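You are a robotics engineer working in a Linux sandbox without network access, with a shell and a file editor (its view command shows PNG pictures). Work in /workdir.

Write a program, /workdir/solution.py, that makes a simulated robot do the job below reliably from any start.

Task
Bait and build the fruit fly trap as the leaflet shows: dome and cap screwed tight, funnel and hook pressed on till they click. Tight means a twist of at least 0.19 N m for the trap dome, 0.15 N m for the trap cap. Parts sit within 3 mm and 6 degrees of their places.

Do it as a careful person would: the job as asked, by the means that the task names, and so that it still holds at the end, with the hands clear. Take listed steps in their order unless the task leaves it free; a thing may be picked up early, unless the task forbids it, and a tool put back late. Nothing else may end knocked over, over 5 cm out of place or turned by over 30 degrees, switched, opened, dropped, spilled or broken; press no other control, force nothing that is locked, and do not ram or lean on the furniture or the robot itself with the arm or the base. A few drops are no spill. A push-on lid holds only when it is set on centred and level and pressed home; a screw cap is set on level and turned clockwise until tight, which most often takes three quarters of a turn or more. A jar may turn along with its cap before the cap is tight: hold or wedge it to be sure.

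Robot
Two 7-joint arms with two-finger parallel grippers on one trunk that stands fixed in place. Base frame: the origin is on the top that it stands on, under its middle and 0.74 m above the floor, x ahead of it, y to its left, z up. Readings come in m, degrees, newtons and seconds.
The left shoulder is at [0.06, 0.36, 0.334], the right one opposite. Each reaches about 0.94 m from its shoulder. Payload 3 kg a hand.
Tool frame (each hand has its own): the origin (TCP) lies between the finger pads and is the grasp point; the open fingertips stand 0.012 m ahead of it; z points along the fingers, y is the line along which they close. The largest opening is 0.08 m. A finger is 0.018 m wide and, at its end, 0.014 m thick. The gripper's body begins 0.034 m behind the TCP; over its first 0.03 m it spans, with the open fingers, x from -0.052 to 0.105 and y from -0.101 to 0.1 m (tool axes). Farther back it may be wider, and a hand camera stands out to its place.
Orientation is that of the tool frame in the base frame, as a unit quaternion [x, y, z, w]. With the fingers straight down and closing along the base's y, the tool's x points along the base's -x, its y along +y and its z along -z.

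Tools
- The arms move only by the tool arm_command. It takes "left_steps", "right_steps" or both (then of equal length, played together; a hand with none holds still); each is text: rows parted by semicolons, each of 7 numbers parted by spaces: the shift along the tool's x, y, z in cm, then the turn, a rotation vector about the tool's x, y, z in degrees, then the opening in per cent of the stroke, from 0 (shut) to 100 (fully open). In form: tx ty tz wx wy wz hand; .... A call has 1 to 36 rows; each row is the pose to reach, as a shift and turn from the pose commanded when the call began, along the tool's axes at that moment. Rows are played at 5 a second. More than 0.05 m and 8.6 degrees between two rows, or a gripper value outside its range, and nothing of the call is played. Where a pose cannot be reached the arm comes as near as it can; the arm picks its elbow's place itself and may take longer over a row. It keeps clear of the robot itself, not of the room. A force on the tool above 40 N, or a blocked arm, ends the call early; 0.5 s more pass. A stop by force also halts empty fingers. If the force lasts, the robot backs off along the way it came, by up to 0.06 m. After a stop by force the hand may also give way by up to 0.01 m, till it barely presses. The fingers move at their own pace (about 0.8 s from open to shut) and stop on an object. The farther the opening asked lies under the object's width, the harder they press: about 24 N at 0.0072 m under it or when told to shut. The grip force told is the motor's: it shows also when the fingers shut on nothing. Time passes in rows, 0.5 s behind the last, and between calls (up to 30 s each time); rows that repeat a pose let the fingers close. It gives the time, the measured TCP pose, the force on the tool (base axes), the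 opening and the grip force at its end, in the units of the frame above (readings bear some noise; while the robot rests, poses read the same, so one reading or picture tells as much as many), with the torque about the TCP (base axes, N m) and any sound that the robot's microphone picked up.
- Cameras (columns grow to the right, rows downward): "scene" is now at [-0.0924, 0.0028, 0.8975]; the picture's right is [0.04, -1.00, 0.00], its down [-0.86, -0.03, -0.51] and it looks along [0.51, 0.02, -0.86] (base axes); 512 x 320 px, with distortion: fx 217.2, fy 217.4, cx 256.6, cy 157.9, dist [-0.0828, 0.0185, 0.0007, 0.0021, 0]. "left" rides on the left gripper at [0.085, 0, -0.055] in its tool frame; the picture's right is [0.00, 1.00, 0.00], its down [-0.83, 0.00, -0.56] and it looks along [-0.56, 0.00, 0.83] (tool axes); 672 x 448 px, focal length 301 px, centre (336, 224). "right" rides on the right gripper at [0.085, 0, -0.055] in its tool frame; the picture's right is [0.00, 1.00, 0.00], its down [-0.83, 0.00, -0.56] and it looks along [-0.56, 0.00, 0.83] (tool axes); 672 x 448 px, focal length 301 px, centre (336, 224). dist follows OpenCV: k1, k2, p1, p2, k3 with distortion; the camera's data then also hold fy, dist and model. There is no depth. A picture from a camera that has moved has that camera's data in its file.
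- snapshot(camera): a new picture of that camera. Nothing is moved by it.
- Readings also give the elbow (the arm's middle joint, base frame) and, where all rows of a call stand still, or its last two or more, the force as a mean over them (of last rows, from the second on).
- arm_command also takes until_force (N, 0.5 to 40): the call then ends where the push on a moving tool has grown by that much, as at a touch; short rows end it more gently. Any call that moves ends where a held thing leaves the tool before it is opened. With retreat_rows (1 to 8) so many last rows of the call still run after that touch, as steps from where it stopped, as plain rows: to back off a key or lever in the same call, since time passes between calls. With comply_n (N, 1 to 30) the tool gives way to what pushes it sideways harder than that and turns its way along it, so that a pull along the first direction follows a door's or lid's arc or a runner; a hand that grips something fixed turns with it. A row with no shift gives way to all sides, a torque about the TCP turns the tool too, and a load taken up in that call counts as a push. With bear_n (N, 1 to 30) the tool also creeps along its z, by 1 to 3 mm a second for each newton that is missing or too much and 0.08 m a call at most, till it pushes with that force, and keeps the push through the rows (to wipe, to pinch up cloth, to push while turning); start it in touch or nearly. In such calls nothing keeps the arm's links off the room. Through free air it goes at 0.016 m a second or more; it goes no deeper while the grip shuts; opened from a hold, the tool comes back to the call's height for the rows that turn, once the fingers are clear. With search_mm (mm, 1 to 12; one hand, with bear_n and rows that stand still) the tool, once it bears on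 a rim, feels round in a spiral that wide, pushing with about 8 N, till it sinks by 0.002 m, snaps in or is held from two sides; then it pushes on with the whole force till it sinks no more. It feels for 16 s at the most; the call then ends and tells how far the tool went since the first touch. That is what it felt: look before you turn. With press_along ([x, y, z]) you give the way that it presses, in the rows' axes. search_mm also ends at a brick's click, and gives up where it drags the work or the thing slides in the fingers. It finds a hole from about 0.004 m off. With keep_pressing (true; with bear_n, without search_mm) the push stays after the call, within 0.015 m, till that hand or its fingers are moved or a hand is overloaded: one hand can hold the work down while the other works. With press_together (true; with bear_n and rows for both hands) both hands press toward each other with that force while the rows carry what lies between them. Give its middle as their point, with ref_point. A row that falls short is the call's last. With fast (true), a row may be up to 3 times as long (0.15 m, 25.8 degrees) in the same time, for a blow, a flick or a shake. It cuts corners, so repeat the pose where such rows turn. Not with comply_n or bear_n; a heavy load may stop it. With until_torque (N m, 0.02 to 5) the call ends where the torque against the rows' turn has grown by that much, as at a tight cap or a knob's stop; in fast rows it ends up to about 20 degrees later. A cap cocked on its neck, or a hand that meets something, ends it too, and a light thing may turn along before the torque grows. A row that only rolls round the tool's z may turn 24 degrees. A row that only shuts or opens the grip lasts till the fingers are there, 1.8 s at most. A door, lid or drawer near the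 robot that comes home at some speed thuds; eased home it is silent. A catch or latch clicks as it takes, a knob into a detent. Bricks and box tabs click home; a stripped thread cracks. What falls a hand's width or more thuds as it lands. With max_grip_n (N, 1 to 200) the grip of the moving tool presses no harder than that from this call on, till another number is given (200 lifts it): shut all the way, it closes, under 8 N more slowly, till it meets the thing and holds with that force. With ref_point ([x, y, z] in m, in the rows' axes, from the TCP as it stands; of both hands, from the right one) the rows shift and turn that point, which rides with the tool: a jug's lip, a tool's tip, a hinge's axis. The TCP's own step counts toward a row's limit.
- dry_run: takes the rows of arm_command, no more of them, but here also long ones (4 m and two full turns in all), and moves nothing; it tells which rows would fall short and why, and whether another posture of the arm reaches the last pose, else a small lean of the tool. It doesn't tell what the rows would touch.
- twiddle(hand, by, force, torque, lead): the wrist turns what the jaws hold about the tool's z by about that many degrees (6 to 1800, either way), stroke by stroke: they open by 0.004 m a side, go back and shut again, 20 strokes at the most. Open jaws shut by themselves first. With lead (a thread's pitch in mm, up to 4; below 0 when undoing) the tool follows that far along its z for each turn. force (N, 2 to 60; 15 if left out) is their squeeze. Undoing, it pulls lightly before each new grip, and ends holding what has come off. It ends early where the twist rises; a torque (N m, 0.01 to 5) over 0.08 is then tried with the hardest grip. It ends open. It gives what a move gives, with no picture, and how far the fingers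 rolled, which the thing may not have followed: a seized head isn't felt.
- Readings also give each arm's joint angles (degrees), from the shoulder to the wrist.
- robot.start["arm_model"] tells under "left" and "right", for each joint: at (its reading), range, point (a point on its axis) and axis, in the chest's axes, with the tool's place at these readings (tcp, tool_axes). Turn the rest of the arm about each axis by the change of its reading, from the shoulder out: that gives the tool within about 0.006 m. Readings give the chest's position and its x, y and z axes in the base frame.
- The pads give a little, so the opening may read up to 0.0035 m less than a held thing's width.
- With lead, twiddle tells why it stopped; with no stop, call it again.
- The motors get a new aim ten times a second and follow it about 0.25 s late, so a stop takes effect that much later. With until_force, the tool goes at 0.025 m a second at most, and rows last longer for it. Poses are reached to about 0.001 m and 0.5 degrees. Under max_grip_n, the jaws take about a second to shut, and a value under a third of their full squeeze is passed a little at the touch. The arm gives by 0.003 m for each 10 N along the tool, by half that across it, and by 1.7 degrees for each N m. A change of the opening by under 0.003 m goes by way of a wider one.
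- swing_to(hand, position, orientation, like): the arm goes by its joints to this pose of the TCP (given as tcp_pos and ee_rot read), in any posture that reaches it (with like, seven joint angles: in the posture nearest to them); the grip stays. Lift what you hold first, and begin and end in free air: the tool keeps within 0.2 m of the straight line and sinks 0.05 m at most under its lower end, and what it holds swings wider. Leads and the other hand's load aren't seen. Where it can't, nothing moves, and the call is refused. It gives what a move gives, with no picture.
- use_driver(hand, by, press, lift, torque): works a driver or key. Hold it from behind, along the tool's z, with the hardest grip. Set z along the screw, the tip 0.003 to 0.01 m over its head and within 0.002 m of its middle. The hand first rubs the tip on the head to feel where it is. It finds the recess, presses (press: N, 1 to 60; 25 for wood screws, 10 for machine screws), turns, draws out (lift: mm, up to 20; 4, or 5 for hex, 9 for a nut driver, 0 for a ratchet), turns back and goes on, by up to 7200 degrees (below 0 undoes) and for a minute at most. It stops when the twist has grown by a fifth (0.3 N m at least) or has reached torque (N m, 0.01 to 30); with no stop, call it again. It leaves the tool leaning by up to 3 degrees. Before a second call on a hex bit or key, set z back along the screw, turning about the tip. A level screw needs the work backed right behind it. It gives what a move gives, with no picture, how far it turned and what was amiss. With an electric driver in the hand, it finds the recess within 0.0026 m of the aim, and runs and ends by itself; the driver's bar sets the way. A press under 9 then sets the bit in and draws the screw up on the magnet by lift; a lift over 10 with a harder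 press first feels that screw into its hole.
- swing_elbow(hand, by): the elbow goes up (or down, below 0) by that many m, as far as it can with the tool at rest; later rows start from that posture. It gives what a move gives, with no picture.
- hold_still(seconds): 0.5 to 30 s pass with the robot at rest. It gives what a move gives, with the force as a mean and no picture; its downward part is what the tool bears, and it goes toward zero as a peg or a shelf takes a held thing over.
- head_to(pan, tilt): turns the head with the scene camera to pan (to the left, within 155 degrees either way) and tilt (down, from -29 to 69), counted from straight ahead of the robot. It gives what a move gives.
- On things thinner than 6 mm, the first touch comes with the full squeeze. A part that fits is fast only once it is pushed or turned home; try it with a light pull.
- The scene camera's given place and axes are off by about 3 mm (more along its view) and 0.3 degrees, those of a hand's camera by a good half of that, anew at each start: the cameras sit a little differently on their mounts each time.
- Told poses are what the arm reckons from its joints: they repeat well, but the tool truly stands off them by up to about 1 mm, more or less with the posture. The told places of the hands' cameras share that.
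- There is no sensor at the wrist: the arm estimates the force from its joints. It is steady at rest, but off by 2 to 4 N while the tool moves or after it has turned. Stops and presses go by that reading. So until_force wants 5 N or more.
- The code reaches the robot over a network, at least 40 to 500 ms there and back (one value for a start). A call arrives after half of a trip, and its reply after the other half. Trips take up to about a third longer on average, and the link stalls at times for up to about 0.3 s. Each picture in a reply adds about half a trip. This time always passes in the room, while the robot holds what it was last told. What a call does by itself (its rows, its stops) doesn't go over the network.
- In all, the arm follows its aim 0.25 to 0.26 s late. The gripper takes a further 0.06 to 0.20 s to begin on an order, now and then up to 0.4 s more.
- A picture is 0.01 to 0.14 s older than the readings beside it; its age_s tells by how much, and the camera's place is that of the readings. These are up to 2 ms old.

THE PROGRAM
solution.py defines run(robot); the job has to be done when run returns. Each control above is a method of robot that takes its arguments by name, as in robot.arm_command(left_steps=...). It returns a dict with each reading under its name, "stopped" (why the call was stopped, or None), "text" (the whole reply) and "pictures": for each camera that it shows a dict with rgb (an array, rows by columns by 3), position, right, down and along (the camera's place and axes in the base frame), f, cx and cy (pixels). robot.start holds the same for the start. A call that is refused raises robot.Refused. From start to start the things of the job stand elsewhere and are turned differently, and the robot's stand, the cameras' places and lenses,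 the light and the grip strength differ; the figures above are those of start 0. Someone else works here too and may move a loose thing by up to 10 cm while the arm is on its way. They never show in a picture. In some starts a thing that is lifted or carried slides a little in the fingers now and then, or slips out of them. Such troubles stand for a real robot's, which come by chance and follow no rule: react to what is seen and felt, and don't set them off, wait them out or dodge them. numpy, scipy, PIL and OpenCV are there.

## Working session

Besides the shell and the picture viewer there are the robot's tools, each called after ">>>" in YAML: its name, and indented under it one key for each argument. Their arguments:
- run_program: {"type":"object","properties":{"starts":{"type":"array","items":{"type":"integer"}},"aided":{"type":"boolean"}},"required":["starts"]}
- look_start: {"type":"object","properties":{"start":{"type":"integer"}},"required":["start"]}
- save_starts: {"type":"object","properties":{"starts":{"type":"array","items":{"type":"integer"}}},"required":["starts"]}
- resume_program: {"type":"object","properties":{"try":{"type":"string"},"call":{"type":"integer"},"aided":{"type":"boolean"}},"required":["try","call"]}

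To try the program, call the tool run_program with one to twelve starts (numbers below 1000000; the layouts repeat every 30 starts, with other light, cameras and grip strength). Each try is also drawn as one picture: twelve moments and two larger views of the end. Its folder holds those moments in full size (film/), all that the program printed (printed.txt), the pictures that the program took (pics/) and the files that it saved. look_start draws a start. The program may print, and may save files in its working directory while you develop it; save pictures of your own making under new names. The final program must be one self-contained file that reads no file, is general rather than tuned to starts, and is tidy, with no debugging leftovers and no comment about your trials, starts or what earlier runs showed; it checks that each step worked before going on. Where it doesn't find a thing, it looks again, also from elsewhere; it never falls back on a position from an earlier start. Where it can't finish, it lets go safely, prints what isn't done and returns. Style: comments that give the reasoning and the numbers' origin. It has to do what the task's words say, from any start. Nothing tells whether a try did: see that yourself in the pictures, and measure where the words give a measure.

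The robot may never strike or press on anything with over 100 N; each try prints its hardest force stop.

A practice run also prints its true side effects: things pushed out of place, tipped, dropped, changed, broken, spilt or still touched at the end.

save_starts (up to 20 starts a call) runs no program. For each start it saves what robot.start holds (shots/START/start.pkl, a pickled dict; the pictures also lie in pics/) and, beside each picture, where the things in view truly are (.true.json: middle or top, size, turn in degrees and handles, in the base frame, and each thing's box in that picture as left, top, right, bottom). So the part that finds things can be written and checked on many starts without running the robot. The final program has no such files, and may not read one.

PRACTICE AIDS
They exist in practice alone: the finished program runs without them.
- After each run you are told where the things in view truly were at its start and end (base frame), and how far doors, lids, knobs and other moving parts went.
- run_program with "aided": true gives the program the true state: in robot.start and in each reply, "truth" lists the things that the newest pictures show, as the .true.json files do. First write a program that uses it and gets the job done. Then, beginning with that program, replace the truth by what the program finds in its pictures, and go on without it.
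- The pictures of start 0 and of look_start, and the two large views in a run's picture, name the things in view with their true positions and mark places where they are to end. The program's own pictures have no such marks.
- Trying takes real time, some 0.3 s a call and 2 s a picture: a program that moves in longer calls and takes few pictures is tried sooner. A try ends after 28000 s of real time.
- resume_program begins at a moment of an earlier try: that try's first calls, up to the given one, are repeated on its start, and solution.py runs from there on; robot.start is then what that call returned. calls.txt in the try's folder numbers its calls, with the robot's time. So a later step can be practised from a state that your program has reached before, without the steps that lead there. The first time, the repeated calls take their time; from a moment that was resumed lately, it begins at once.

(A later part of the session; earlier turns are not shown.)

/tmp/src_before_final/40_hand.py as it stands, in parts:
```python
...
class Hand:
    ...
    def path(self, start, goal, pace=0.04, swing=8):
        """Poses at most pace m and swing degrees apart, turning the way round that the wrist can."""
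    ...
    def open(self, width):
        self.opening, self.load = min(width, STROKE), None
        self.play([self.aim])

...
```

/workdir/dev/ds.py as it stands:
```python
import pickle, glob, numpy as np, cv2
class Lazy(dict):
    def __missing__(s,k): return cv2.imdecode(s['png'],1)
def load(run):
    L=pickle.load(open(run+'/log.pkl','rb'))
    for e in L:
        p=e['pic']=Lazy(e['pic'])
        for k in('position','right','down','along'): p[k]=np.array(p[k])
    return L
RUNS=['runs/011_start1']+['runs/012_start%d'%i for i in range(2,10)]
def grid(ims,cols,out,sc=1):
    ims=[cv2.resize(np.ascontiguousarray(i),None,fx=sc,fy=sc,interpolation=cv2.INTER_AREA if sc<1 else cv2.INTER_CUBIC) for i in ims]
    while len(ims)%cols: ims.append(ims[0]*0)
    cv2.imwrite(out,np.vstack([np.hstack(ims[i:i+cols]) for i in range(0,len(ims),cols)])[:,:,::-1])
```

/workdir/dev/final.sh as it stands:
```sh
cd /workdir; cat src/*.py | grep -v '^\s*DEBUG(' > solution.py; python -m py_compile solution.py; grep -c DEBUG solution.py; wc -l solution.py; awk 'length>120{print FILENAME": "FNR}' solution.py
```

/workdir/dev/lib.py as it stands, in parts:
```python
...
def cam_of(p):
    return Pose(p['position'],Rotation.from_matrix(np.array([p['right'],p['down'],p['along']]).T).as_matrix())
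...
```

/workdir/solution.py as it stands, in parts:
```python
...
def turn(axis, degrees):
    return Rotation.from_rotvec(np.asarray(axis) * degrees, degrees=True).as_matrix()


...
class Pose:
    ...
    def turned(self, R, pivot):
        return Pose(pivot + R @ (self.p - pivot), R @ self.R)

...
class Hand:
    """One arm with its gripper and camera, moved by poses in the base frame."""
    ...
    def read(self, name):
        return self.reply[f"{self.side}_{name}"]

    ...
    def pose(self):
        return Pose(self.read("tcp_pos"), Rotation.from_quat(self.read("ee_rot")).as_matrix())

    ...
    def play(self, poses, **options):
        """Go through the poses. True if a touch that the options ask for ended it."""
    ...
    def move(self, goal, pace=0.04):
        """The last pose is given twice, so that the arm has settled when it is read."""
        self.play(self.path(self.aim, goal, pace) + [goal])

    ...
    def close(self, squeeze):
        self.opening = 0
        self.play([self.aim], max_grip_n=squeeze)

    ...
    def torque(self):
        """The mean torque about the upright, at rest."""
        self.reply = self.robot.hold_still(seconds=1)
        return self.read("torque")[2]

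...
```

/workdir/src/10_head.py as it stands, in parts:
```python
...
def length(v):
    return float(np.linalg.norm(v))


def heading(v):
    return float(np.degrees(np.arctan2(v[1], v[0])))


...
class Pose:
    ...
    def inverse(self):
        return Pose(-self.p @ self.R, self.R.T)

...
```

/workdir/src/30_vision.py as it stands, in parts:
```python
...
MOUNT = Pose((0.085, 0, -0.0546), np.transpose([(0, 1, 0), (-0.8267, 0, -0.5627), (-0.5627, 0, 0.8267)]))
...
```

>>> run_program:
  starts: [126,127,128,129,130,131,132,133,134,135,136,137]

```text
start 126: the program ran to its end; ended at 684 s after 399 calls; force stops 0; side effects: none; picture: runs/045_start126/film.png
truly, at the start (base frame, m): yeast tablet middle [0.405, 0.2, 0.017], turned -90.0 degrees; lure basket middle [0.305, -0.11, 0.033], turned -90.0 degrees; lure stick middle [0.405, -0.11, 0.031], turned -90.0 degrees; entry funnel middle [0.305, 0.2, 0.026], turned -90.0 degrees; trap dome middle [0.385, 0.33, 0.052], turned -90.0 degrees; trap cap middle [0.325, -0.21, 0.027], turned -90.0 degrees; hanging hook middle [0.425, -0.23, 0.051], turned -90.0 degrees; fly trap leaflet middle [0.646, 0.028, 0.133], turned -90.0 degrees; orange t-shirt middle [0.643, 0.674, 0.05], its own corners (two of the hem, then the upper outer ends) [[0.74, 0.632, 0.006], [0.709, 0.65, 0.005], [0.74, 0.714, 0.034], [0.739, 0.7, 0.008]], the middle of its top edge [0.587, 0.695, 0.085], 12% lying open; trap bowl middle [0.345, 0.04, 0.033], turned -90.0 degrees
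truly, at the end (base frame, m): yeast tablet middle [0.309, 0.039, 0.021], turned -71.0 degrees; entry funnel middle [0.345, 0.041, 0.044], turned -91.0 degrees; trap dome middle [0.345, 0.041, 0.094], turned 0.0 degrees; trap cap middle [0.345, 0.041, 0.147], turned 179.0 degrees; hanging hook middle [0.345, 0.041, 0.197], turned -90.0 degrees; folded orange t-shirt middle [0.343, 0.658, 0.029], turned -89.0 degrees; folded orange t-shirt middle [0.337, 0.663, 0.01], turned -91.0 degrees; orange t-shirt middle [0.643, 0.674, 0.05], its own corners (two of the hem, then the upper outer ends) [[0.74, 0.632, 0.006], [0.709, 0.65, 0.005], [0.74, 0.714, 0.034], [0.739, 0.7, 0.008]], the middle of its top edge [0.587, 0.695, 0.085], 12% lying open; laundry tub middle [0.639, 0.68, 0.04], turned -90.0 degrees
The funnel is in place.
The tablet is in place.
The dome is in place.
The basket is in place.
The stick is in place.
The cap is in place.
The hook is in place.
The trap is baited and built.

start 127: the program ran to its end; ended at 716 s after 369 calls; force stops 0; side effects: none; picture: runs/045_start127/film.png
truly, at the start (base frame, m): lure basket middle [0.305, -0.11, 0.033], turned -90.0 degrees; lure stick middle [0.405, -0.11, 0.031], turned -90.0 degrees; entry funnel middle [0.305, 0.2, 0.026], turned -90.0 degrees; trap dome middle [0.385, 0.33, 0.052], turned -90.0 degrees; trap cap middle [0.325, -0.21, 0.027], turned -90.0 degrees; hanging hook middle [0.425, -0.23, 0.051], turned -90.0 degrees; fly trap leaflet middle [0.639, 0.029, 0.133], turned -89.0 degrees; orange t-shirt middle [0.644, 0.674, 0.05], its own corners (two of the hem, then the upper outer ends) [[0.741, 0.631, 0.006], [0.709, 0.649, 0.005], [0.74, 0.714, 0.034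], [0.739, 0.7, 0.008]], the middle of its top edge [0.587, 0.694, 0.085], 12% lying open
truly, at the end (base frame, m): yeast tablet middle [0.31, 0.04, 0.021], turned -75.0 degrees; entry funnel middle [0.345, 0.039, 0.044], turned -90.0 degrees; trap dome middle [0.345, 0.039, 0.094], turned 0.0 degrees; trap cap middle [0.345, 0.039, 0.147], turned 180.0 degrees; hanging hook middle [0.345, 0.039, 0.197], turned -92.0 degrees; folded orange t-shirt middle [0.344, 0.658, 0.029], turned -89.0 degrees; folded orange t-shirt middle [0.338, 0.663, 0.01], turned -91.0 degrees; orange t-shirt middle [0.644, 0.674, 0.05], its own corners (two of the hem, then the upper outer ends) [[0.741, 0.631, 0.006], [0.709, 0.649, 0.005], [0.74, 0.714, 0.034], [0.739, 0.7, 0.008]], the middle of its top edge [0.587, 0.694, 0.085], 12% lying open; laundry tub middle [0.639, 0.68, 0.04], turned -90.0 degrees
The funnel is in place.
The tablet is in place.
The dome is in place.
The basket is in place.
The stick is in place.
The cap is in place.
The hook is in place.
The trap is baited and built.

start 128: the program ran to its end; ended at 789 s after 426 calls; force stops 0; side effects: none; picture: runs/045_start128/film.png
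truly, at the start (base frame, m): yeast tablet middle [0.405, 0.2, 0.017], turned -90.0 degrees; lure basket middle [0.305, -0.11, 0.033], turned -90.0 degrees; lure stick middle [0.405, -0.11, 0.031], turned -90.0 degrees; entry funnel middle [0.305, 0.2, 0.026], turned -90.0 degrees; trap dome middle [0.385, 0.33, 0.052], turned -90.0 degrees; trap cap middle [0.325, -0.21, 0.027], turned -90.0 degrees; hanging hook middle [0.425, -0.23, 0.051], turned -90.0 degrees; fly trap leaflet middle [0.639, -0.022, 0.133], turned -90.0 degrees; trap bowl middle [0.345, 0.04, 0.033], turned -90.0 degrees; fly trap board middle [0.345, 0.04, 0.01], turned -90.0 degrees
truly, at the end (base frame, m): yeast tablet middle [0.309, 0.038, 0.021], turned -72.0 degrees; entry funnel middle [0.345, 0.039, 0.044], turned -88.0 degrees; trap dome middle [0.345, 0.039, 0.094], turned 0.0 degrees; trap cap middle [0.345, 0.039, 0.147], turned -180.0 degrees; hanging hook middle [0.345, 0.039, 0.197], turned -91.0 degrees; folded orange t-shirt middle [0.343, 0.658, 0.029], turned -89.0 degrees; folded orange t-shirt middle [0.337, 0.663, 0.01], turned -91.0 degrees; orange t-shirt middle [0.643, 0.674, 0.05], its own corners (two of the hem, then the upper outer ends) [[0.74, 0.632, 0.006], [0.709, 0.65, 0.005], [0.74, 0.714, 0.034], [0.739, 0.7, 0.008]], the middle of its top edge [0.587, 0.695, 0.085], 12% lying open; laundry tub middle [0.639, 0.68, 0.04], turned -90.0 degrees
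The funnel: it is not where it was.
The funnel is in place.
The tablet is in place.
The dome is in place.
The basket is in place.
The stick is in place.
The cap is in place.
The hook is in place.
The trap is baited and built.

start 129: the program ran to its end; ended at 694 s after 377 calls; force stops 0; side effects: none; picture: runs/045_start129/film.png
truly, at the start (base frame, m): lure basket middle [0.305, -0.11, 0.033], turned -90.0 degrees; lure stick middle [0.405, -0.11, 0.031], turned -90.0 degrees; entry funnel middle [0.305, 0.2, 0.026], turned -90.0 degrees; trap dome middle [0.385, 0.33, 0.052], turned -90.0 degrees; trap cap middle [0.325, -0.21, 0.027], turned -90.0 degrees; hanging hook middle [0.425, -0.23, 0.051], turned -90.0 degrees; fly trap leaflet middle [0.648, 0.042, 0.133], turned -90.0 degrees; trap bowl middle [0.345, 0.04, 0.033], turned -90.0 degrees
truly, at the end (base frame, m): yeast tablet middle [0.309, 0.04, 0.021], turned -75.0 degrees; entry funnel middle [0.345, 0.041, 0.044], turned -91.0 degrees; trap dome middle [0.345, 0.041, 0.094], turned -1.0 degrees; trap cap middle [0.345, 0.041, 0.147], turned 179.0 degrees; hanging hook middle [0.345, 0.041, 0.197], turned -91.0 degrees; folded orange t-shirt middle [0.344, 0.658, 0.029], turned -89.0 degrees; folded orange t-shirt middle [0.338, 0.663, 0.01], turned -91.0 degrees; orange t-shirt middle [0.644, 0.674, 0.05], its own corners (two of the hem, then the upper outer ends) [[0.741, 0.631, 0.006], [0.709, 0.649, 0.005], [0.74, 0.714, 0.034], [0.739, 0.7, 0.008]], the middle of its top edge [0.587, 0.694, 0.085], 12% lying open; laundry tub middle [0.639, 0.68, 0.04], turned -90.0 degrees
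The funnel is in place.
The tablet is in place.
The dome is in place.
The basket is in place.
The stick is in place.
The cap is in place.
The hook is in place.
The trap is baited and built.

start 130: the program ran to its end; ended at 646 s after 384 calls; force stops 0; side effects: none; picture: runs/045_start130/film.png
truly, at the start (base frame, m): yeast tablet middle [0.405, 0.2, 0.017], turned -90.0 degrees; lure basket middle [0.305, -0.11, 0.033], turned -90.0 degrees; lure stick middle [0.405, -0.11, 0.031], turned -90.0 degrees; entry funnel middle [0.305, 0.2, 0.026], turned -90.0 degrees; trap dome middle [0.385, 0.33, 0.052], turned -90.0 degrees; trap cap middle [0.325, -0.21, 0.027], turned -90.0 degrees; hanging hook middle [0.425, -0.23, 0.051], turned -90.0 degrees; fly trap leaflet middle [0.648, 0.002, 0.133], turned -90.0 degrees; trap bowl middle [0.345, 0.04, 0.033], turned -90.0 degrees
truly, at the end (base frame, m): yeast tablet middle [0.311, 0.041, 0.021], turned -76.0 degrees; entry funnel middle [0.345, 0.041, 0.044], turned -91.0 degrees; trap dome middle [0.345, 0.041, 0.094], turned 0.0 degrees; trap cap middle [0.345, 0.041, 0.147], turned 180.0 degrees; hanging hook middle [0.345, 0.041, 0.197], turned -91.0 degrees; folded orange t-shirt middle [0.343, 0.658, 0.029], turned -89.0 degrees; folded orange t-shirt middle [0.337, 0.663, 0.01], turned -91.0 degrees; orange t-shirt middle [0.643, 0.674, 0.05], its own corners (two of the hem, then the upper outer ends) [[0.74, 0.632, 0.006], [0.709, 0.65, 0.005], [0.74, 0.714, 0.034], [0.739, 0.7, 0.008]], the middle of its top edge [0.587, 0.695, 0.085], 12% lying open; laundry tub middle [0.639, 0.68, 0.04], turned -90.0 degrees
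The funnel is in place.
The tablet is in place.
The dome is in place.
The basket is in place.
The stick is in place.
The cap is in place.
The hook is in place.
The trap is baited and built.

start 131: the program ran to its end; ended at 677 s after 392 calls; force stops 0; side effects: none; picture: runs/045_start131/film.png
truly, at the start (base frame, m): lure basket middle [0.305, -0.11, 0.033], turned -90.0 degrees; lure stick middle [0.405, -0.11, 0.031], turned -90.0 degrees; entry funnel middle [0.305, 0.2, 0.026], turned -90.0 degrees; trap dome middle [0.385, 0.33, 0.052], turned -90.0 degrees; trap cap middle [0.325, -0.21, 0.027], turned -90.0 degrees; hanging hook middle [0.425, -0.23, 0.051], turned -90.0 degrees; fly trap leaflet middle [0.643, 0.043, 0.133], turned -91.0 degrees; trap bowl middle [0.345, 0.04, 0.033], turned -90.0 degrees; fly trap board middle [0.345, 0.04, 0.01], turned -90.0 degrees
truly, at the end (base frame, m): yeast tablet middle [0.308, 0.04, 0.021], turned -72.0 degrees; entry funnel middle [0.345, 0.041, 0.044], turned -90.0 degrees; trap dome middle [0.345, 0.041, 0.094], turned -1.0 degrees; trap cap middle [0.345, 0.041, 0.147], turned -170.0 degrees; hanging hook middle [0.345, 0.041, 0.197], turned -90.0 degrees; folded orange t-shirt middle [0.344, 0.658, 0.029], turned -89.0 degrees; folded orange t-shirt middle [0.338, 0.663, 0.01], turned -91.0 degrees; orange t-shirt middle [0.644, 0.674, 0.05], its own corners (two of the hem, then the upper outer ends) [[0.741, 0.631, 0.006], [0.709, 0.649, 0.005], [0.74, 0.714, 0.034], [0.739, 0.7, 0.008]], the middle of its top edge [0.587, 0.694, 0.085], 12% lying open; laundry tub middle [0.639, 0.68, 0.04], turned -90.0 degrees
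The funnel is in place.
The tablet is in place.
The dome is in place.
The basket is in place.
The stick is in place.
The cap is in place.
The hook is in place.
The trap is baited and built.

start 132: the program ran to its end; ended at 684 s after 388 calls; force stops 0; side effects: none; picture: runs/045_start132/film.png
truly, at the start (base frame, m): lure basket middle [0.305, -0.11, 0.033], turned -90.0 degrees; lure stick middle [0.405, -0.11, 0.031], turned -90.0 degrees; entry funnel middle [0.305, 0.2, 0.026], turned -90.0 degrees; trap dome middle [0.385, 0.33, 0.052], turned -90.0 degrees; trap cap middle [0.325, -0.21, 0.027], turned -90.0 degrees; hanging hook middle [0.425, -0.23, 0.051], turned -90.0 degrees; fly trap leaflet middle [0.639, 0.032, 0.133], turned -91.0 degrees; trap bowl middle [0.345, 0.04, 0.033], turned -90.0 degrees; orange t-shirt middle [0.643, 0.674, 0.05], its own corners (two of the hem, then the upper outer ends) [[0.74, 0.632, 0.006], [0.709, 0.65, 0.005], [0.74, 0.714, 0.034], [0.739, 0.7, 0.008]], the middle of its top edge [0.587, 0.695, 0.085], 12% lying open; fly trap board middle [0.345, 0.04, 0.01], turned -90.0 degrees
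truly, at the end (base frame, m): yeast tablet middle [0.309, 0.04, 0.021], turned -74.0 degrees; entry funnel middle [0.345, 0.04, 0.044], turned -91.0 degrees; trap dome middle [0.345, 0.04, 0.094], turned -1.0 degrees; trap cap middle [0.345, 0.04, 0.147], turned 176.0 degrees; hanging hook middle [0.345, 0.04, 0.197], turned -91.0 degrees; folded orange t-shirt middle [0.343, 0.658, 0.029], turned -89.0 degrees; folded orange t-shirt middle [0.337, 0.663, 0.01], turned -91.0 degrees; orange t-shirt middle [0.643, 0.674, 0.05], its own corners (two of the hem, then the upper outer ends) [[0.74, 0.632, 0.006], [0.709, 0.65, 0.005], [0.74, 0.714, 0.034], [0.739, 0.7, 0.008]], the middle of its top edge [0.587, 0.695, 0.085], 12% lying open; laundry tub middle [0.639, 0.68, 0.04], turned -90.0 degrees
The funnel is in place.
The tablet is in place.
The dome is in place.
The basket is in place.
The stick is in place.
The cap is in place.
The hook is in place.
The trap is baited and built.

start 133: the program ran to its end; ended at 689 s after 374 calls; force stops 0; side effects: none; picture: runs/045_start133/film.png
truly, at the start (base frame, m): yeast tablet middle [0.405, 0.2, 0.017], turned -90.0 degrees; lure basket middle [0.305, -0.11, 0.033], turned -90.0 degrees; lure stick middle [0.405, -0.11, 0.031], turned -90.0 degrees; entry funnel middle [0.305, 0.2, 0.026], turned -90.0 degrees; trap dome middle [0.385, 0.33, 0.052], turned -90.0 degrees; trap cap middle [0.325, -0.21, 0.027], turned -90.0 degrees; hanging hook middle [0.425, -0.23, 0.051], turned -90.0 degrees; fly trap leaflet middle [0.639, 0.038, 0.133], turned -90.0 degrees; trap bowl middle [0.345, 0.04, 0.033], turned -90.0 degrees; fly trap board middle [0.345, 0.04, 0.01], turned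 -90.0 degrees; orange t-shirt middle [0.644, 0.674, 0.05], its own corners (two of the hem, then the upper outer ends) [[0.741, 0.631, 0.006], [0.709, 0.649, 0.005], [0.74, 0.714, 0.034], [0.739, 0.7, 0.008]], the middle of its top edge [0.587, 0.694, 0.085], 12% lying open
truly, at the end (base frame, m): yeast tablet middle [0.309, 0.041, 0.021], turned -75.0 degrees; entry funnel middle [0.345, 0.04, 0.044], turned -90.0 degrees; trap dome middle [0.345, 0.04, 0.094], turned -1.0 degrees; trap cap middle [0.345, 0.04, 0.147], turned -171.0 degrees; hanging hook middle [0.345, 0.04, 0.197], turned -91.0 degrees; folded orange t-shirt middle [0.344, 0.658, 0.029], turned -89.0 degrees; folded orange t-shirt middle [0.338, 0.663, 0.01], turned -91.0 degrees; orange t-shirt middle [0.644, 0.674, 0.05], its own corners (two of the hem, then the upper outer ends) [[0.741, 0.631, 0.006], [0.709, 0.649, 0.005], [0.74, 0.714, 0.034], [0.739, 0.7, 0.008]], the middle of its top edge [0.587, 0.694, 0.085], 12% lying open; laundry tub middle [0.639, 0.68, 0.04], turned -90.0 degrees
The funnel is in place.
The tablet is in place.
The dome is in place.
The basket is in place.
The stick is in place.
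The cap is in place.
The hook is in place.
The trap is baited and built.

start 134: the program ran to its end; ended at 731 s after 420 calls; force stops 0; side effects: none; picture: runs/045_start134/film.png
truly, at the start (base frame, m): yeast tablet middle [0.405, 0.2, 0.017], turned -90.0 degrees; lure basket middle [0.305, -0.11, 0.033], turned -90.0 degrees; lure stick middle [0.405, -0.11, 0.031], turned -90.0 degrees; entry funnel middle [0.305, 0.2, 0.026], turned -90.0 degrees; trap dome middle [0.385, 0.33, 0.052], turned -90.0 degrees; trap cap middle [0.325, -0.21, 0.027], turned -90.0 degrees; hanging hook middle [0.425, -0.23, 0.051], turned -90.0 degrees; fly trap leaflet middle [0.642, -0.051, 0.133], turned -90.0 degrees; trap bowl middle [0.345, 0.04, 0.033], turned -90.0 degrees; fly trap board middle [0.345, 0.04, 0.01], turned -90.0 degrees
truly, at the end (base frame, m): yeast tablet middle [0.31, 0.041, 0.021], turned -91.0 degrees; entry funnel middle [0.345, 0.041, 0.044], turned -91.0 degrees; trap dome middle [0.345, 0.041, 0.094], turned 0.0 degrees; trap cap middle [0.345, 0.041, 0.147], turned 176.0 degrees; hanging hook middle [0.345, 0.041, 0.197], turned -90.0 degrees; folded orange t-shirt middle [0.343, 0.658, 0.029], turned -89.0 degrees; folded orange t-shirt middle [0.337, 0.663, 0.01], turned -91.0 degrees; orange t-shirt middle [0.643, 0.674, 0.05], its own corners (two of the hem, then the upper outer ends) [[0.74, 0.632, 0.006], [0.709, 0.65, 0.005], [0.74, 0.714, 0.034], [0.739, 0.7, 0.008]], the middle of its top edge [0.587, 0.695, 0.085], 12% lying open; laundry tub middle [0.639, 0.68, 0.04], turned -90.0 degrees
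The funnel is in place.
The tablet: it is not where it was.
The tablet is in place.
The dome is in place.
The basket is in place.
The stick is in place.
The cap is in place.
The hook is in place.
The trap is baited and built.

start 135: the program ran to its end; ended at 638 s after 359 calls; force stops 0; side effects: none; picture: runs/045_start135/film.png
truly, at the start (base frame, m): yeast tablet middle [0.405, 0.2, 0.017], turned -90.0 degrees; lure basket middle [0.305, -0.11, 0.033], turned -90.0 degrees; lure stick middle [0.405, -0.11, 0.031], turned -90.0 degrees; entry funnel middle [0.305, 0.2, 0.026], turned -90.0 degrees; trap dome middle [0.385, 0.33, 0.052], turned -90.0 degrees; trap cap middle [0.325, -0.21, 0.027], turned -90.0 degrees; hanging hook middle [0.425, -0.23, 0.051], turned -90.0 degrees; fly trap leaflet middle [0.645, 0.044, 0.133], turned -90.0 degrees; trap bowl middle [0.345, 0.04, 0.033], turned -90.0 degrees; orange t-shirt middle [0.643, 0.674, 0.05], its own corners (two of the hem, then the upper outer ends) [[0.74, 0.632, 0.006], [0.709, 0.65, 0.005], [0.74, 0.714, 0.034], [0.739, 0.7, 0.008]], the middle of its top edge [0.587, 0.695, 0.085], 12% lying open; fly trap board middle [0.345, 0.04, 0.01], turned -90.0 degrees
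truly, at the end (base frame, m): yeast tablet middle [0.309, 0.04, 0.021], turned -74.0 degrees; entry funnel middle [0.345, 0.04, 0.044], turned -91.0 degrees; trap dome middle [0.345, 0.04, 0.094], turned 0.0 degrees; trap cap middle [0.345, 0.04, 0.147], turned -180.0 degrees; hanging hook middle [0.345, 0.04, 0.197], turned -91.0 degrees; folded orange t-shirt middle [0.343, 0.658, 0.029], turned -89.0 degrees; folded orange t-shirt middle [0.337, 0.663, 0.01], turned -91.0 degrees; orange t-shirt middle [0.643, 0.674, 0.05], its own corners (two of the hem, then the upper outer ends) [[0.74, 0.632, 0.006], [0.709, 0.65, 0.005], [0.74, 0.714, 0.034], [0.739, 0.7, 0.008]], the middle of its top edge [0.587, 0.695, 0.085], 12% lying open; laundry tub middle [0.639, 0.68, 0.04], turned -90.0 degrees
The funnel is in place.
The tablet is in place.
The dome is in place.
The basket is in place.
The stick is in place.
The cap is in place.
The hook is in place.
The trap is baited and built.

start 136: the program ran to its end; ended at 710 s after 357 calls; force stops 0; side effects: none; picture: runs/045_start136/film.png
truly, at the start (base frame, m): yeast tablet middle [0.405, 0.2, 0.017], turned -90.0 degrees; lure basket middle [0.305, -0.11, 0.033], turned -90.0 degrees; lure stick middle [0.405, -0.11, 0.031], turned -90.0 degrees; entry funnel middle [0.305, 0.2, 0.026], turned -90.0 degrees; trap dome middle [0.385, 0.33, 0.052], turned -90.0 degrees; trap cap middle [0.325, -0.21, 0.027], turned -90.0 degrees; hanging hook middle [0.425, -0.23, 0.051], turned -90.0 degrees; fly trap leaflet middle [0.644, 0.045, 0.133], turned -92.0 degrees; trap bowl middle [0.345, 0.04, 0.033], turned -90.0 degrees; fly trap board middle [0.345, 0.04, 0.01], turned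 -90.0 degrees
truly, at the end (base frame, m): yeast tablet middle [0.309, 0.039, 0.021], turned -75.0 degrees; entry funnel middle [0.345, 0.04, 0.044], turned -91.0 degrees; trap dome middle [0.345, 0.04, 0.094], turned -1.0 degrees; trap cap middle [0.345, 0.04, 0.147], turned 180.0 degrees; hanging hook middle [0.345, 0.04, 0.197], turned -90.0 degrees; folded orange t-shirt middle [0.344, 0.658, 0.029], turned -89.0 degrees; folded orange t-shirt middle [0.338, 0.663, 0.01], turned -91.0 degrees; orange t-shirt middle [0.644, 0.674, 0.05], its own corners (two of the hem, then the upper outer ends) [[0.741, 0.631, 0.006], [0.709, 0.649, 0.005], [0.74, 0.714, 0.034], [0.739, 0.7, 0.008]], the middle of its top edge [0.587, 0.694, 0.085], 12% lying open; laundry tub middle [0.639, 0.68, 0.04], turned -90.0 degrees
The funnel is in place.
The tablet is in place.
The dome is in place.
The basket is in place.
The stick is in place.
The cap is in place.
The hook is in place.
The trap is baited and built.

start 137: the program ran to its end; ended at 853 s after 422 calls; force stops 0; side effects: none; picture: runs/045_start137/film.png
truly, at the start (base frame, m): yeast tablet middle [0.405, 0.2, 0.017], turned -90.0 degrees; lure basket middle [0.305, -0.11, 0.033], turned -90.0 degrees; lure stick middle [0.405, -0.11, 0.031], turned -90.0 degrees; entry funnel middle [0.305, 0.2, 0.026], turned -90.0 degrees; trap dome middle [0.385, 0.33, 0.052], turned -90.0 degrees; trap cap middle [0.325, -0.21, 0.027], turned -90.0 degrees; hanging hook middle [0.425, -0.23, 0.051], turned -90.0 degrees; fly trap leaflet middle [0.641, 0.006, 0.133], turned -89.0 degrees; trap bowl middle [0.345, 0.04, 0.033], turned -90.0 degrees; fly trap board middle [0.345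, 0.04, 0.01], turned -90.0 degrees
truly, at the end (base frame, m): yeast tablet middle [0.308, 0.04, 0.021], turned -74.0 degrees; entry funnel middle [0.345, 0.041, 0.044], turned -91.0 degrees; trap dome middle [0.345, 0.041, 0.094], turned -5.0 degrees; trap cap middle [0.345, 0.041, 0.147], turned 180.0 degrees; hanging hook middle [0.345, 0.041, 0.197], turned -91.0 degrees; folded orange t-shirt middle [0.344, 0.658, 0.029], turned -89.0 degrees; folded orange t-shirt middle [0.338, 0.663, 0.01], turned -91.0 degrees; orange t-shirt middle [0.644, 0.674, 0.05], its own corners (two of the hem, then the upper outer ends) [[0.741, 0.631, 0.006], [0.709, 0.649, 0.005], [0.74, 0.714, 0.034], [0.739, 0.7, 0.008]], the middle of its top edge [0.587, 0.694, 0.085], 12% lying open; laundry tub middle [0.639, 0.68, 0.04], turned -90.0 degrees
The funnel is in place.
The tablet is in place.
The dome: it is not where it was.
The dome is in place.
The basket is in place.
The stick is in place.
The cap is in place.
The hook is in place.
The trap is baited and built.
```

```bash
cd /workdir/dev; cat > /tmp/t.py <<'EOF'
from lib import *
for r in sorted(glob.glob('/workdir/runs/045_*'))+['/workdir/runs/042_start98','/workdir/runs/040_start95']:
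    P=[]
    for f in sorted(glob.glob(r+'/pics/*.json')):
        if 'scene' in f or 'true' in f: continue
        T=cam_of(json.load(open(f)))@MOUNT.inverse(); P.append((os.path.basename(f),T))
    for (a,A),(b,B) in zip(P,P[1:]):
        if length(A.p-(.325,-.21,.028))<.008: print(os.path.basename(r),a,'grasp yaw %.1f'%(heading(A.R[:,1])-90),'over seat %.1f'%(heading(B.R[:,1])-90),B.p)
EOF
PYTHONPATH=.:$PYTHONPATH python /tmp/t.py; grep -n hold_still ../runs/045_start131/calls.txt | tail -4;  grep -n hold_still ../runs/045_start133/calls.txt | tail -4; tail -2 ../runs/045_start131/calls.txt
```

```text
045_start126 269_left.json grasp yaw 0.1 over seat 0.1 [0.35 0.04 0.17]
045_start127 272_left.json grasp yaw 0.0 over seat 0.0 [0.35 0.04 0.17]
045_start128 324_left.json grasp yaw -0.1 over seat -0.1 [0.35 0.04 0.17]
045_start129 271_left.json grasp yaw -0.2 over seat -0.1 [0.34 0.04 0.17]
045_start130 279_left.json grasp yaw 0.0 over seat 0.0 [0.34 0.04 0.17]
045_start131 272_left.json grasp yaw -0.2 over seat -0.3 [0.35 0.04 0.17]
045_start132 290_left.json grasp yaw 0.4 over seat -0.0 [0.35 0.04 0.17]
045_start133 265_left.json grasp yaw -0.2 over seat -0.4 [0.35 0.04 0.17]
045_start134 324_left.json grasp yaw -0.1 over seat -0.1 [0.35 0.04 0.17]
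045_start135 265_left.json grasp yaw -0.0 over seat -0.1 [0.34 0.04 0.17]
045_start136 257_left.json grasp yaw -0.0 over seat -0.1 [0.35 0.04 0.17]
045_start137 311_left.json grasp yaw -0.1 over seat -0.2 [0.35 0.04 0.17]
042_start98 266_left.json grasp yaw -0.1 over seat -0.2 [0.34 0.04 0.17]
040_start95 281_left.json grasp yaw -0.2 over seat -0.2 [0.35 0.04 0.17]
311:311 530.8 s hold_still
313:313 533.5 s hold_still
319:319 542.5 s hold_still
321:321 545.2 s hold_still
295:295 534.4 s hold_still
297:297 537.7 s hold_still
303:303 548.9 s hold_still
305:305 552.5 s hold_still
391 672.5 s swing_to
392 676.7 s arm_command
```

```bash
cd /workdir; sed -n 226,325p runs/045_start131/calls.txt | awk '{printf "%s:%s ",$1,substr($4,1,4)}'; cat > /tmp/exp.py <<'EOF'
def DEBUG(*a): pass
def run(robot):
    h = Hand(robot, 'left', [])
    def see(tag):
        r = robot.snapshot(camera='left')
        print(tag, [(t['name'][5:], t['yaw'], t['centre'][2]) for t in r['truth'] if t['name'] in ('trap cap', 'trap dome')], h.read('torque')[2], h.gap, round(heading(h.pose.R[:, 1]) - 90))
    see('now')
    if h.gap > 0.055 and h.pose.p[2] > 0.1:
        for back in (40, 55, 50):
            h.move(h.aim.turned(turn(Z, back), h.aim.p))
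            h.close(22); h.play([h.aim.turned(turn(Z, -a), h.aim.p) for a in range(4, 41, 4)]); t = h.torque(); see('again')
            h.open(0.0486); print('held', round(t - h.torque(), 2)); h.move(h.aim.turned(turn(Z, 23), h.aim.p)); h.open(0.0586); h.move(h.aim.turned(turn(Z, -23), h.aim.p))
EOF
cat src/[1-5]*.py /tmp/exp.py > solution.py
```

```text
226:dry_ 227:arm_ 228:snap 229:dry_ 230:arm_ 231:arm_ 232:snap 233:arm_ 234:arm_ 235:arm_ 236:arm_ 237:arm_ 238:snap 239:arm_ 240:arm_ 241:arm_ 242:arm_ 243:snap 244:arm_ 245:arm_ 246:arm_ 247:arm_ 248:arm_ 249:arm_ 250:arm_ 251:arm_ 252:arm_ 253:arm_ 254:arm_ 255:hold 256:arm_ 257:hold 258:arm_ 259:arm_ 260:arm_ 261:arm_ 262:arm_ 263:hold 264:arm_ 265:hold 266:arm_ 267:arm_ 268:arm_ 269:arm_ 270:arm_ 271:hold 272:arm_ 273:hold 274:arm_ 275:arm_ 276:arm_ 277:arm_ 278:arm_ 279:hold 280:arm_ 281:hold 282:arm_ 283:arm_ 284:arm_ 285:arm_ 286:arm_ 287:hold 288:arm_ 289:hold 290:arm_ 291:arm_ 292:arm_ 293:arm_ 294:arm_ 295:hold 296:arm_ 297:hold 298:arm_ 299:arm_ 300:arm_ 301:arm_ 302:arm_ 303:hold 304:arm_ 305:hold 306:arm_ 307:arm_ 308:arm_ 309:arm_ 310:arm_ 311:hold 312:arm_ 313:hold 314:arm_ 315:arm_ 316:arm_ 317:arm_ 318:arm_ 319:hold 320:arm_ 321:hold 322:arm_ 323:arm_ 324:arm_ 325:arm_ 
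```

>>> resume_program:
  try: "045_start131"
  call: 323
  aided: true

```text
start 131: the program ran to its end; ended at 593 s after 31 calls; force stops 0; side effects: none; picture: runs/046_start131/film.png
truly, at the start (base frame, m): lure basket middle [0.305, -0.11, 0.033], turned -90.0 degrees; lure stick middle [0.405, -0.11, 0.031], turned -90.0 degrees; entry funnel middle [0.305, 0.2, 0.026], turned -90.0 degrees; trap dome middle [0.385, 0.33, 0.052], turned -90.0 degrees; trap cap middle [0.325, -0.21, 0.027], turned -90.0 degrees; hanging hook middle [0.425, -0.23, 0.051], turned -90.0 degrees; fly trap leaflet middle [0.643, 0.043, 0.133], turned -91.0 degrees; trap bowl middle [0.345, 0.04, 0.033], turned -90.0 degrees; fly trap board middle [0.345, 0.04, 0.01], turned -90.0 degrees
truly, at the end (base frame, m): yeast tablet middle [0.308, 0.04, 0.021], turned -72.0 degrees; lure basket middle [0.345, 0.04, 0.125], turned -88.0 degrees; lure stick middle [0.345, 0.039, 0.127], turned -95.0 degrees; entry funnel middle [0.345, 0.04, 0.044], turned -90.0 degrees; trap dome middle [0.345, 0.04, 0.094], turned 0.0 degrees; trap cap middle [0.345, 0.04, 0.147], turned -170.0 degrees; hanging hook middle [0.425, -0.23, 0.051], turned -90.0 degrees; trap bowl middle [0.345, 0.04, 0.033], turned -90.0 degrees; fly trap board middle [0.345, 0.04, 0.01], turned -90.0 degrees; fly trap leaflet middle [0.643, 0.043, 0.133], turned -91.0 degrees
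now [('dome', -1.0, 0.094), ('cap', -170.0, 0.147)] -0.03 0.0582 -12
again [('dome', -1.0, 0.095), ('cap', -171.0, 0.148)] 0.38 0.0442 -11
held 0.38
again [('dome', -1.0, 0.095), ('cap', -171.0, 0.148)] 0.21 0.0444 4
held 0.2
again [('dome', -1.0, 0.095), ('cap', -171.0, 0.148)] 0.43 0.0444 14
held 0.31
```

>>> resume_program:
  try: "045_start131"
  call: 253
  aided: true

```text
start 131: the program ran to its end; ended at 426 s after 1 calls; force stops 0; side effects: trap cap is still touched; picture: runs/047_start131/film.png
truly, at the start (base frame, m): lure basket middle [0.305, -0.11, 0.033], turned -90.0 degrees; lure stick middle [0.405, -0.11, 0.031], turned -90.0 degrees; entry funnel middle [0.305, 0.2, 0.026], turned -90.0 degrees; trap dome middle [0.385, 0.33, 0.052], turned -90.0 degrees; trap cap middle [0.325, -0.21, 0.027], turned -90.0 degrees; hanging hook middle [0.425, -0.23, 0.051], turned -90.0 degrees; fly trap leaflet middle [0.643, 0.043, 0.133], turned -91.0 degrees; trap bowl middle [0.345, 0.04, 0.033], turned -90.0 degrees; fly trap board middle [0.345, 0.04, 0.01], turned -90.0 degrees
truly, at the end (base frame, m): yeast tablet middle [0.308, 0.039, 0.022], turned -72.0 degrees; lure basket middle [0.347, 0.04, 0.126], turned -89.0 degrees; lure stick middle [0.347, 0.04, 0.127], turned -92.0 degrees; entry funnel middle [0.345, 0.04, 0.045], turned -90.0 degrees; trap dome middle [0.346, 0.04, 0.095], turned 0.0 degrees; trap cap middle [0.346, 0.04, 0.152], turned -80.0 degrees; hanging hook middle [0.425, -0.23, 0.051], turned -90.0 degrees; trap bowl middle [0.345, 0.04, 0.034], turned -90.0 degrees; fly trap board middle [0.345, 0.04, 0.01], turned -90.0 degrees; fly trap leaflet middle [0.643, 0.043, 0.133],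 turned -91.0 degrees
now [('dome', 0.0, 0.095), ('cap', -80.0, 0.152)] -0.23 0.0438 0
```

>>> resume_program:
  try: "045_start131"
  call: 287
  aided: true

```text
start 131: the program ran to its end; ended at 490 s after 1 calls; force stops 0; side effects: trap cap is still touched; picture: runs/048_start131/film.png
truly, at the start (base frame, m): lure basket middle [0.305, -0.11, 0.033], turned -90.0 degrees; lure stick middle [0.405, -0.11, 0.031], turned -90.0 degrees; entry funnel middle [0.305, 0.2, 0.026], turned -90.0 degrees; trap dome middle [0.385, 0.33, 0.052], turned -90.0 degrees; trap cap middle [0.325, -0.21, 0.027], turned -90.0 degrees; hanging hook middle [0.425, -0.23, 0.051], turned -90.0 degrees; fly trap leaflet middle [0.643, 0.043, 0.133], turned -91.0 degrees; trap bowl middle [0.345, 0.04, 0.033], turned -90.0 degrees; fly trap board middle [0.345, 0.04, 0.01], turned -90.0 degrees
truly, at the end (base frame, m): yeast tablet middle [0.308, 0.04, 0.022], turned -72.0 degrees; lure basket middle [0.347, 0.04, 0.126], turned -90.0 degrees; lure stick middle [0.348, 0.041, 0.128], turned -92.0 degrees; entry funnel middle [0.345, 0.04, 0.045], turned -90.0 degrees; trap dome middle [0.346, 0.04, 0.095], turned -1.0 degrees; trap cap middle [0.346, 0.039, 0.148], turned -171.0 degrees; hanging hook middle [0.425, -0.23, 0.051], turned -90.0 degrees; trap bowl middle [0.345, 0.04, 0.034], turned -91.0 degrees; fly trap board middle [0.345, 0.04, 0.01], turned -90.0 degrees; fly trap leaflet middle [0.643, 0.043, 0.133], turned -91.0 degrees
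now [('dome', -1.0, 0.095), ('cap', -171.0, 0.148)] -0.2 0.0436 -94
```

```bash
cd /workdir; sh dev/final.sh; md5sum solution.py /tmp/final_v2.py
```

```text
0
1569 solution.py
8185ceddabb142feb23c43eef9313412  solution.py
8185ceddabb142feb23c43eef9313412  /tmp/final_v2.py
```

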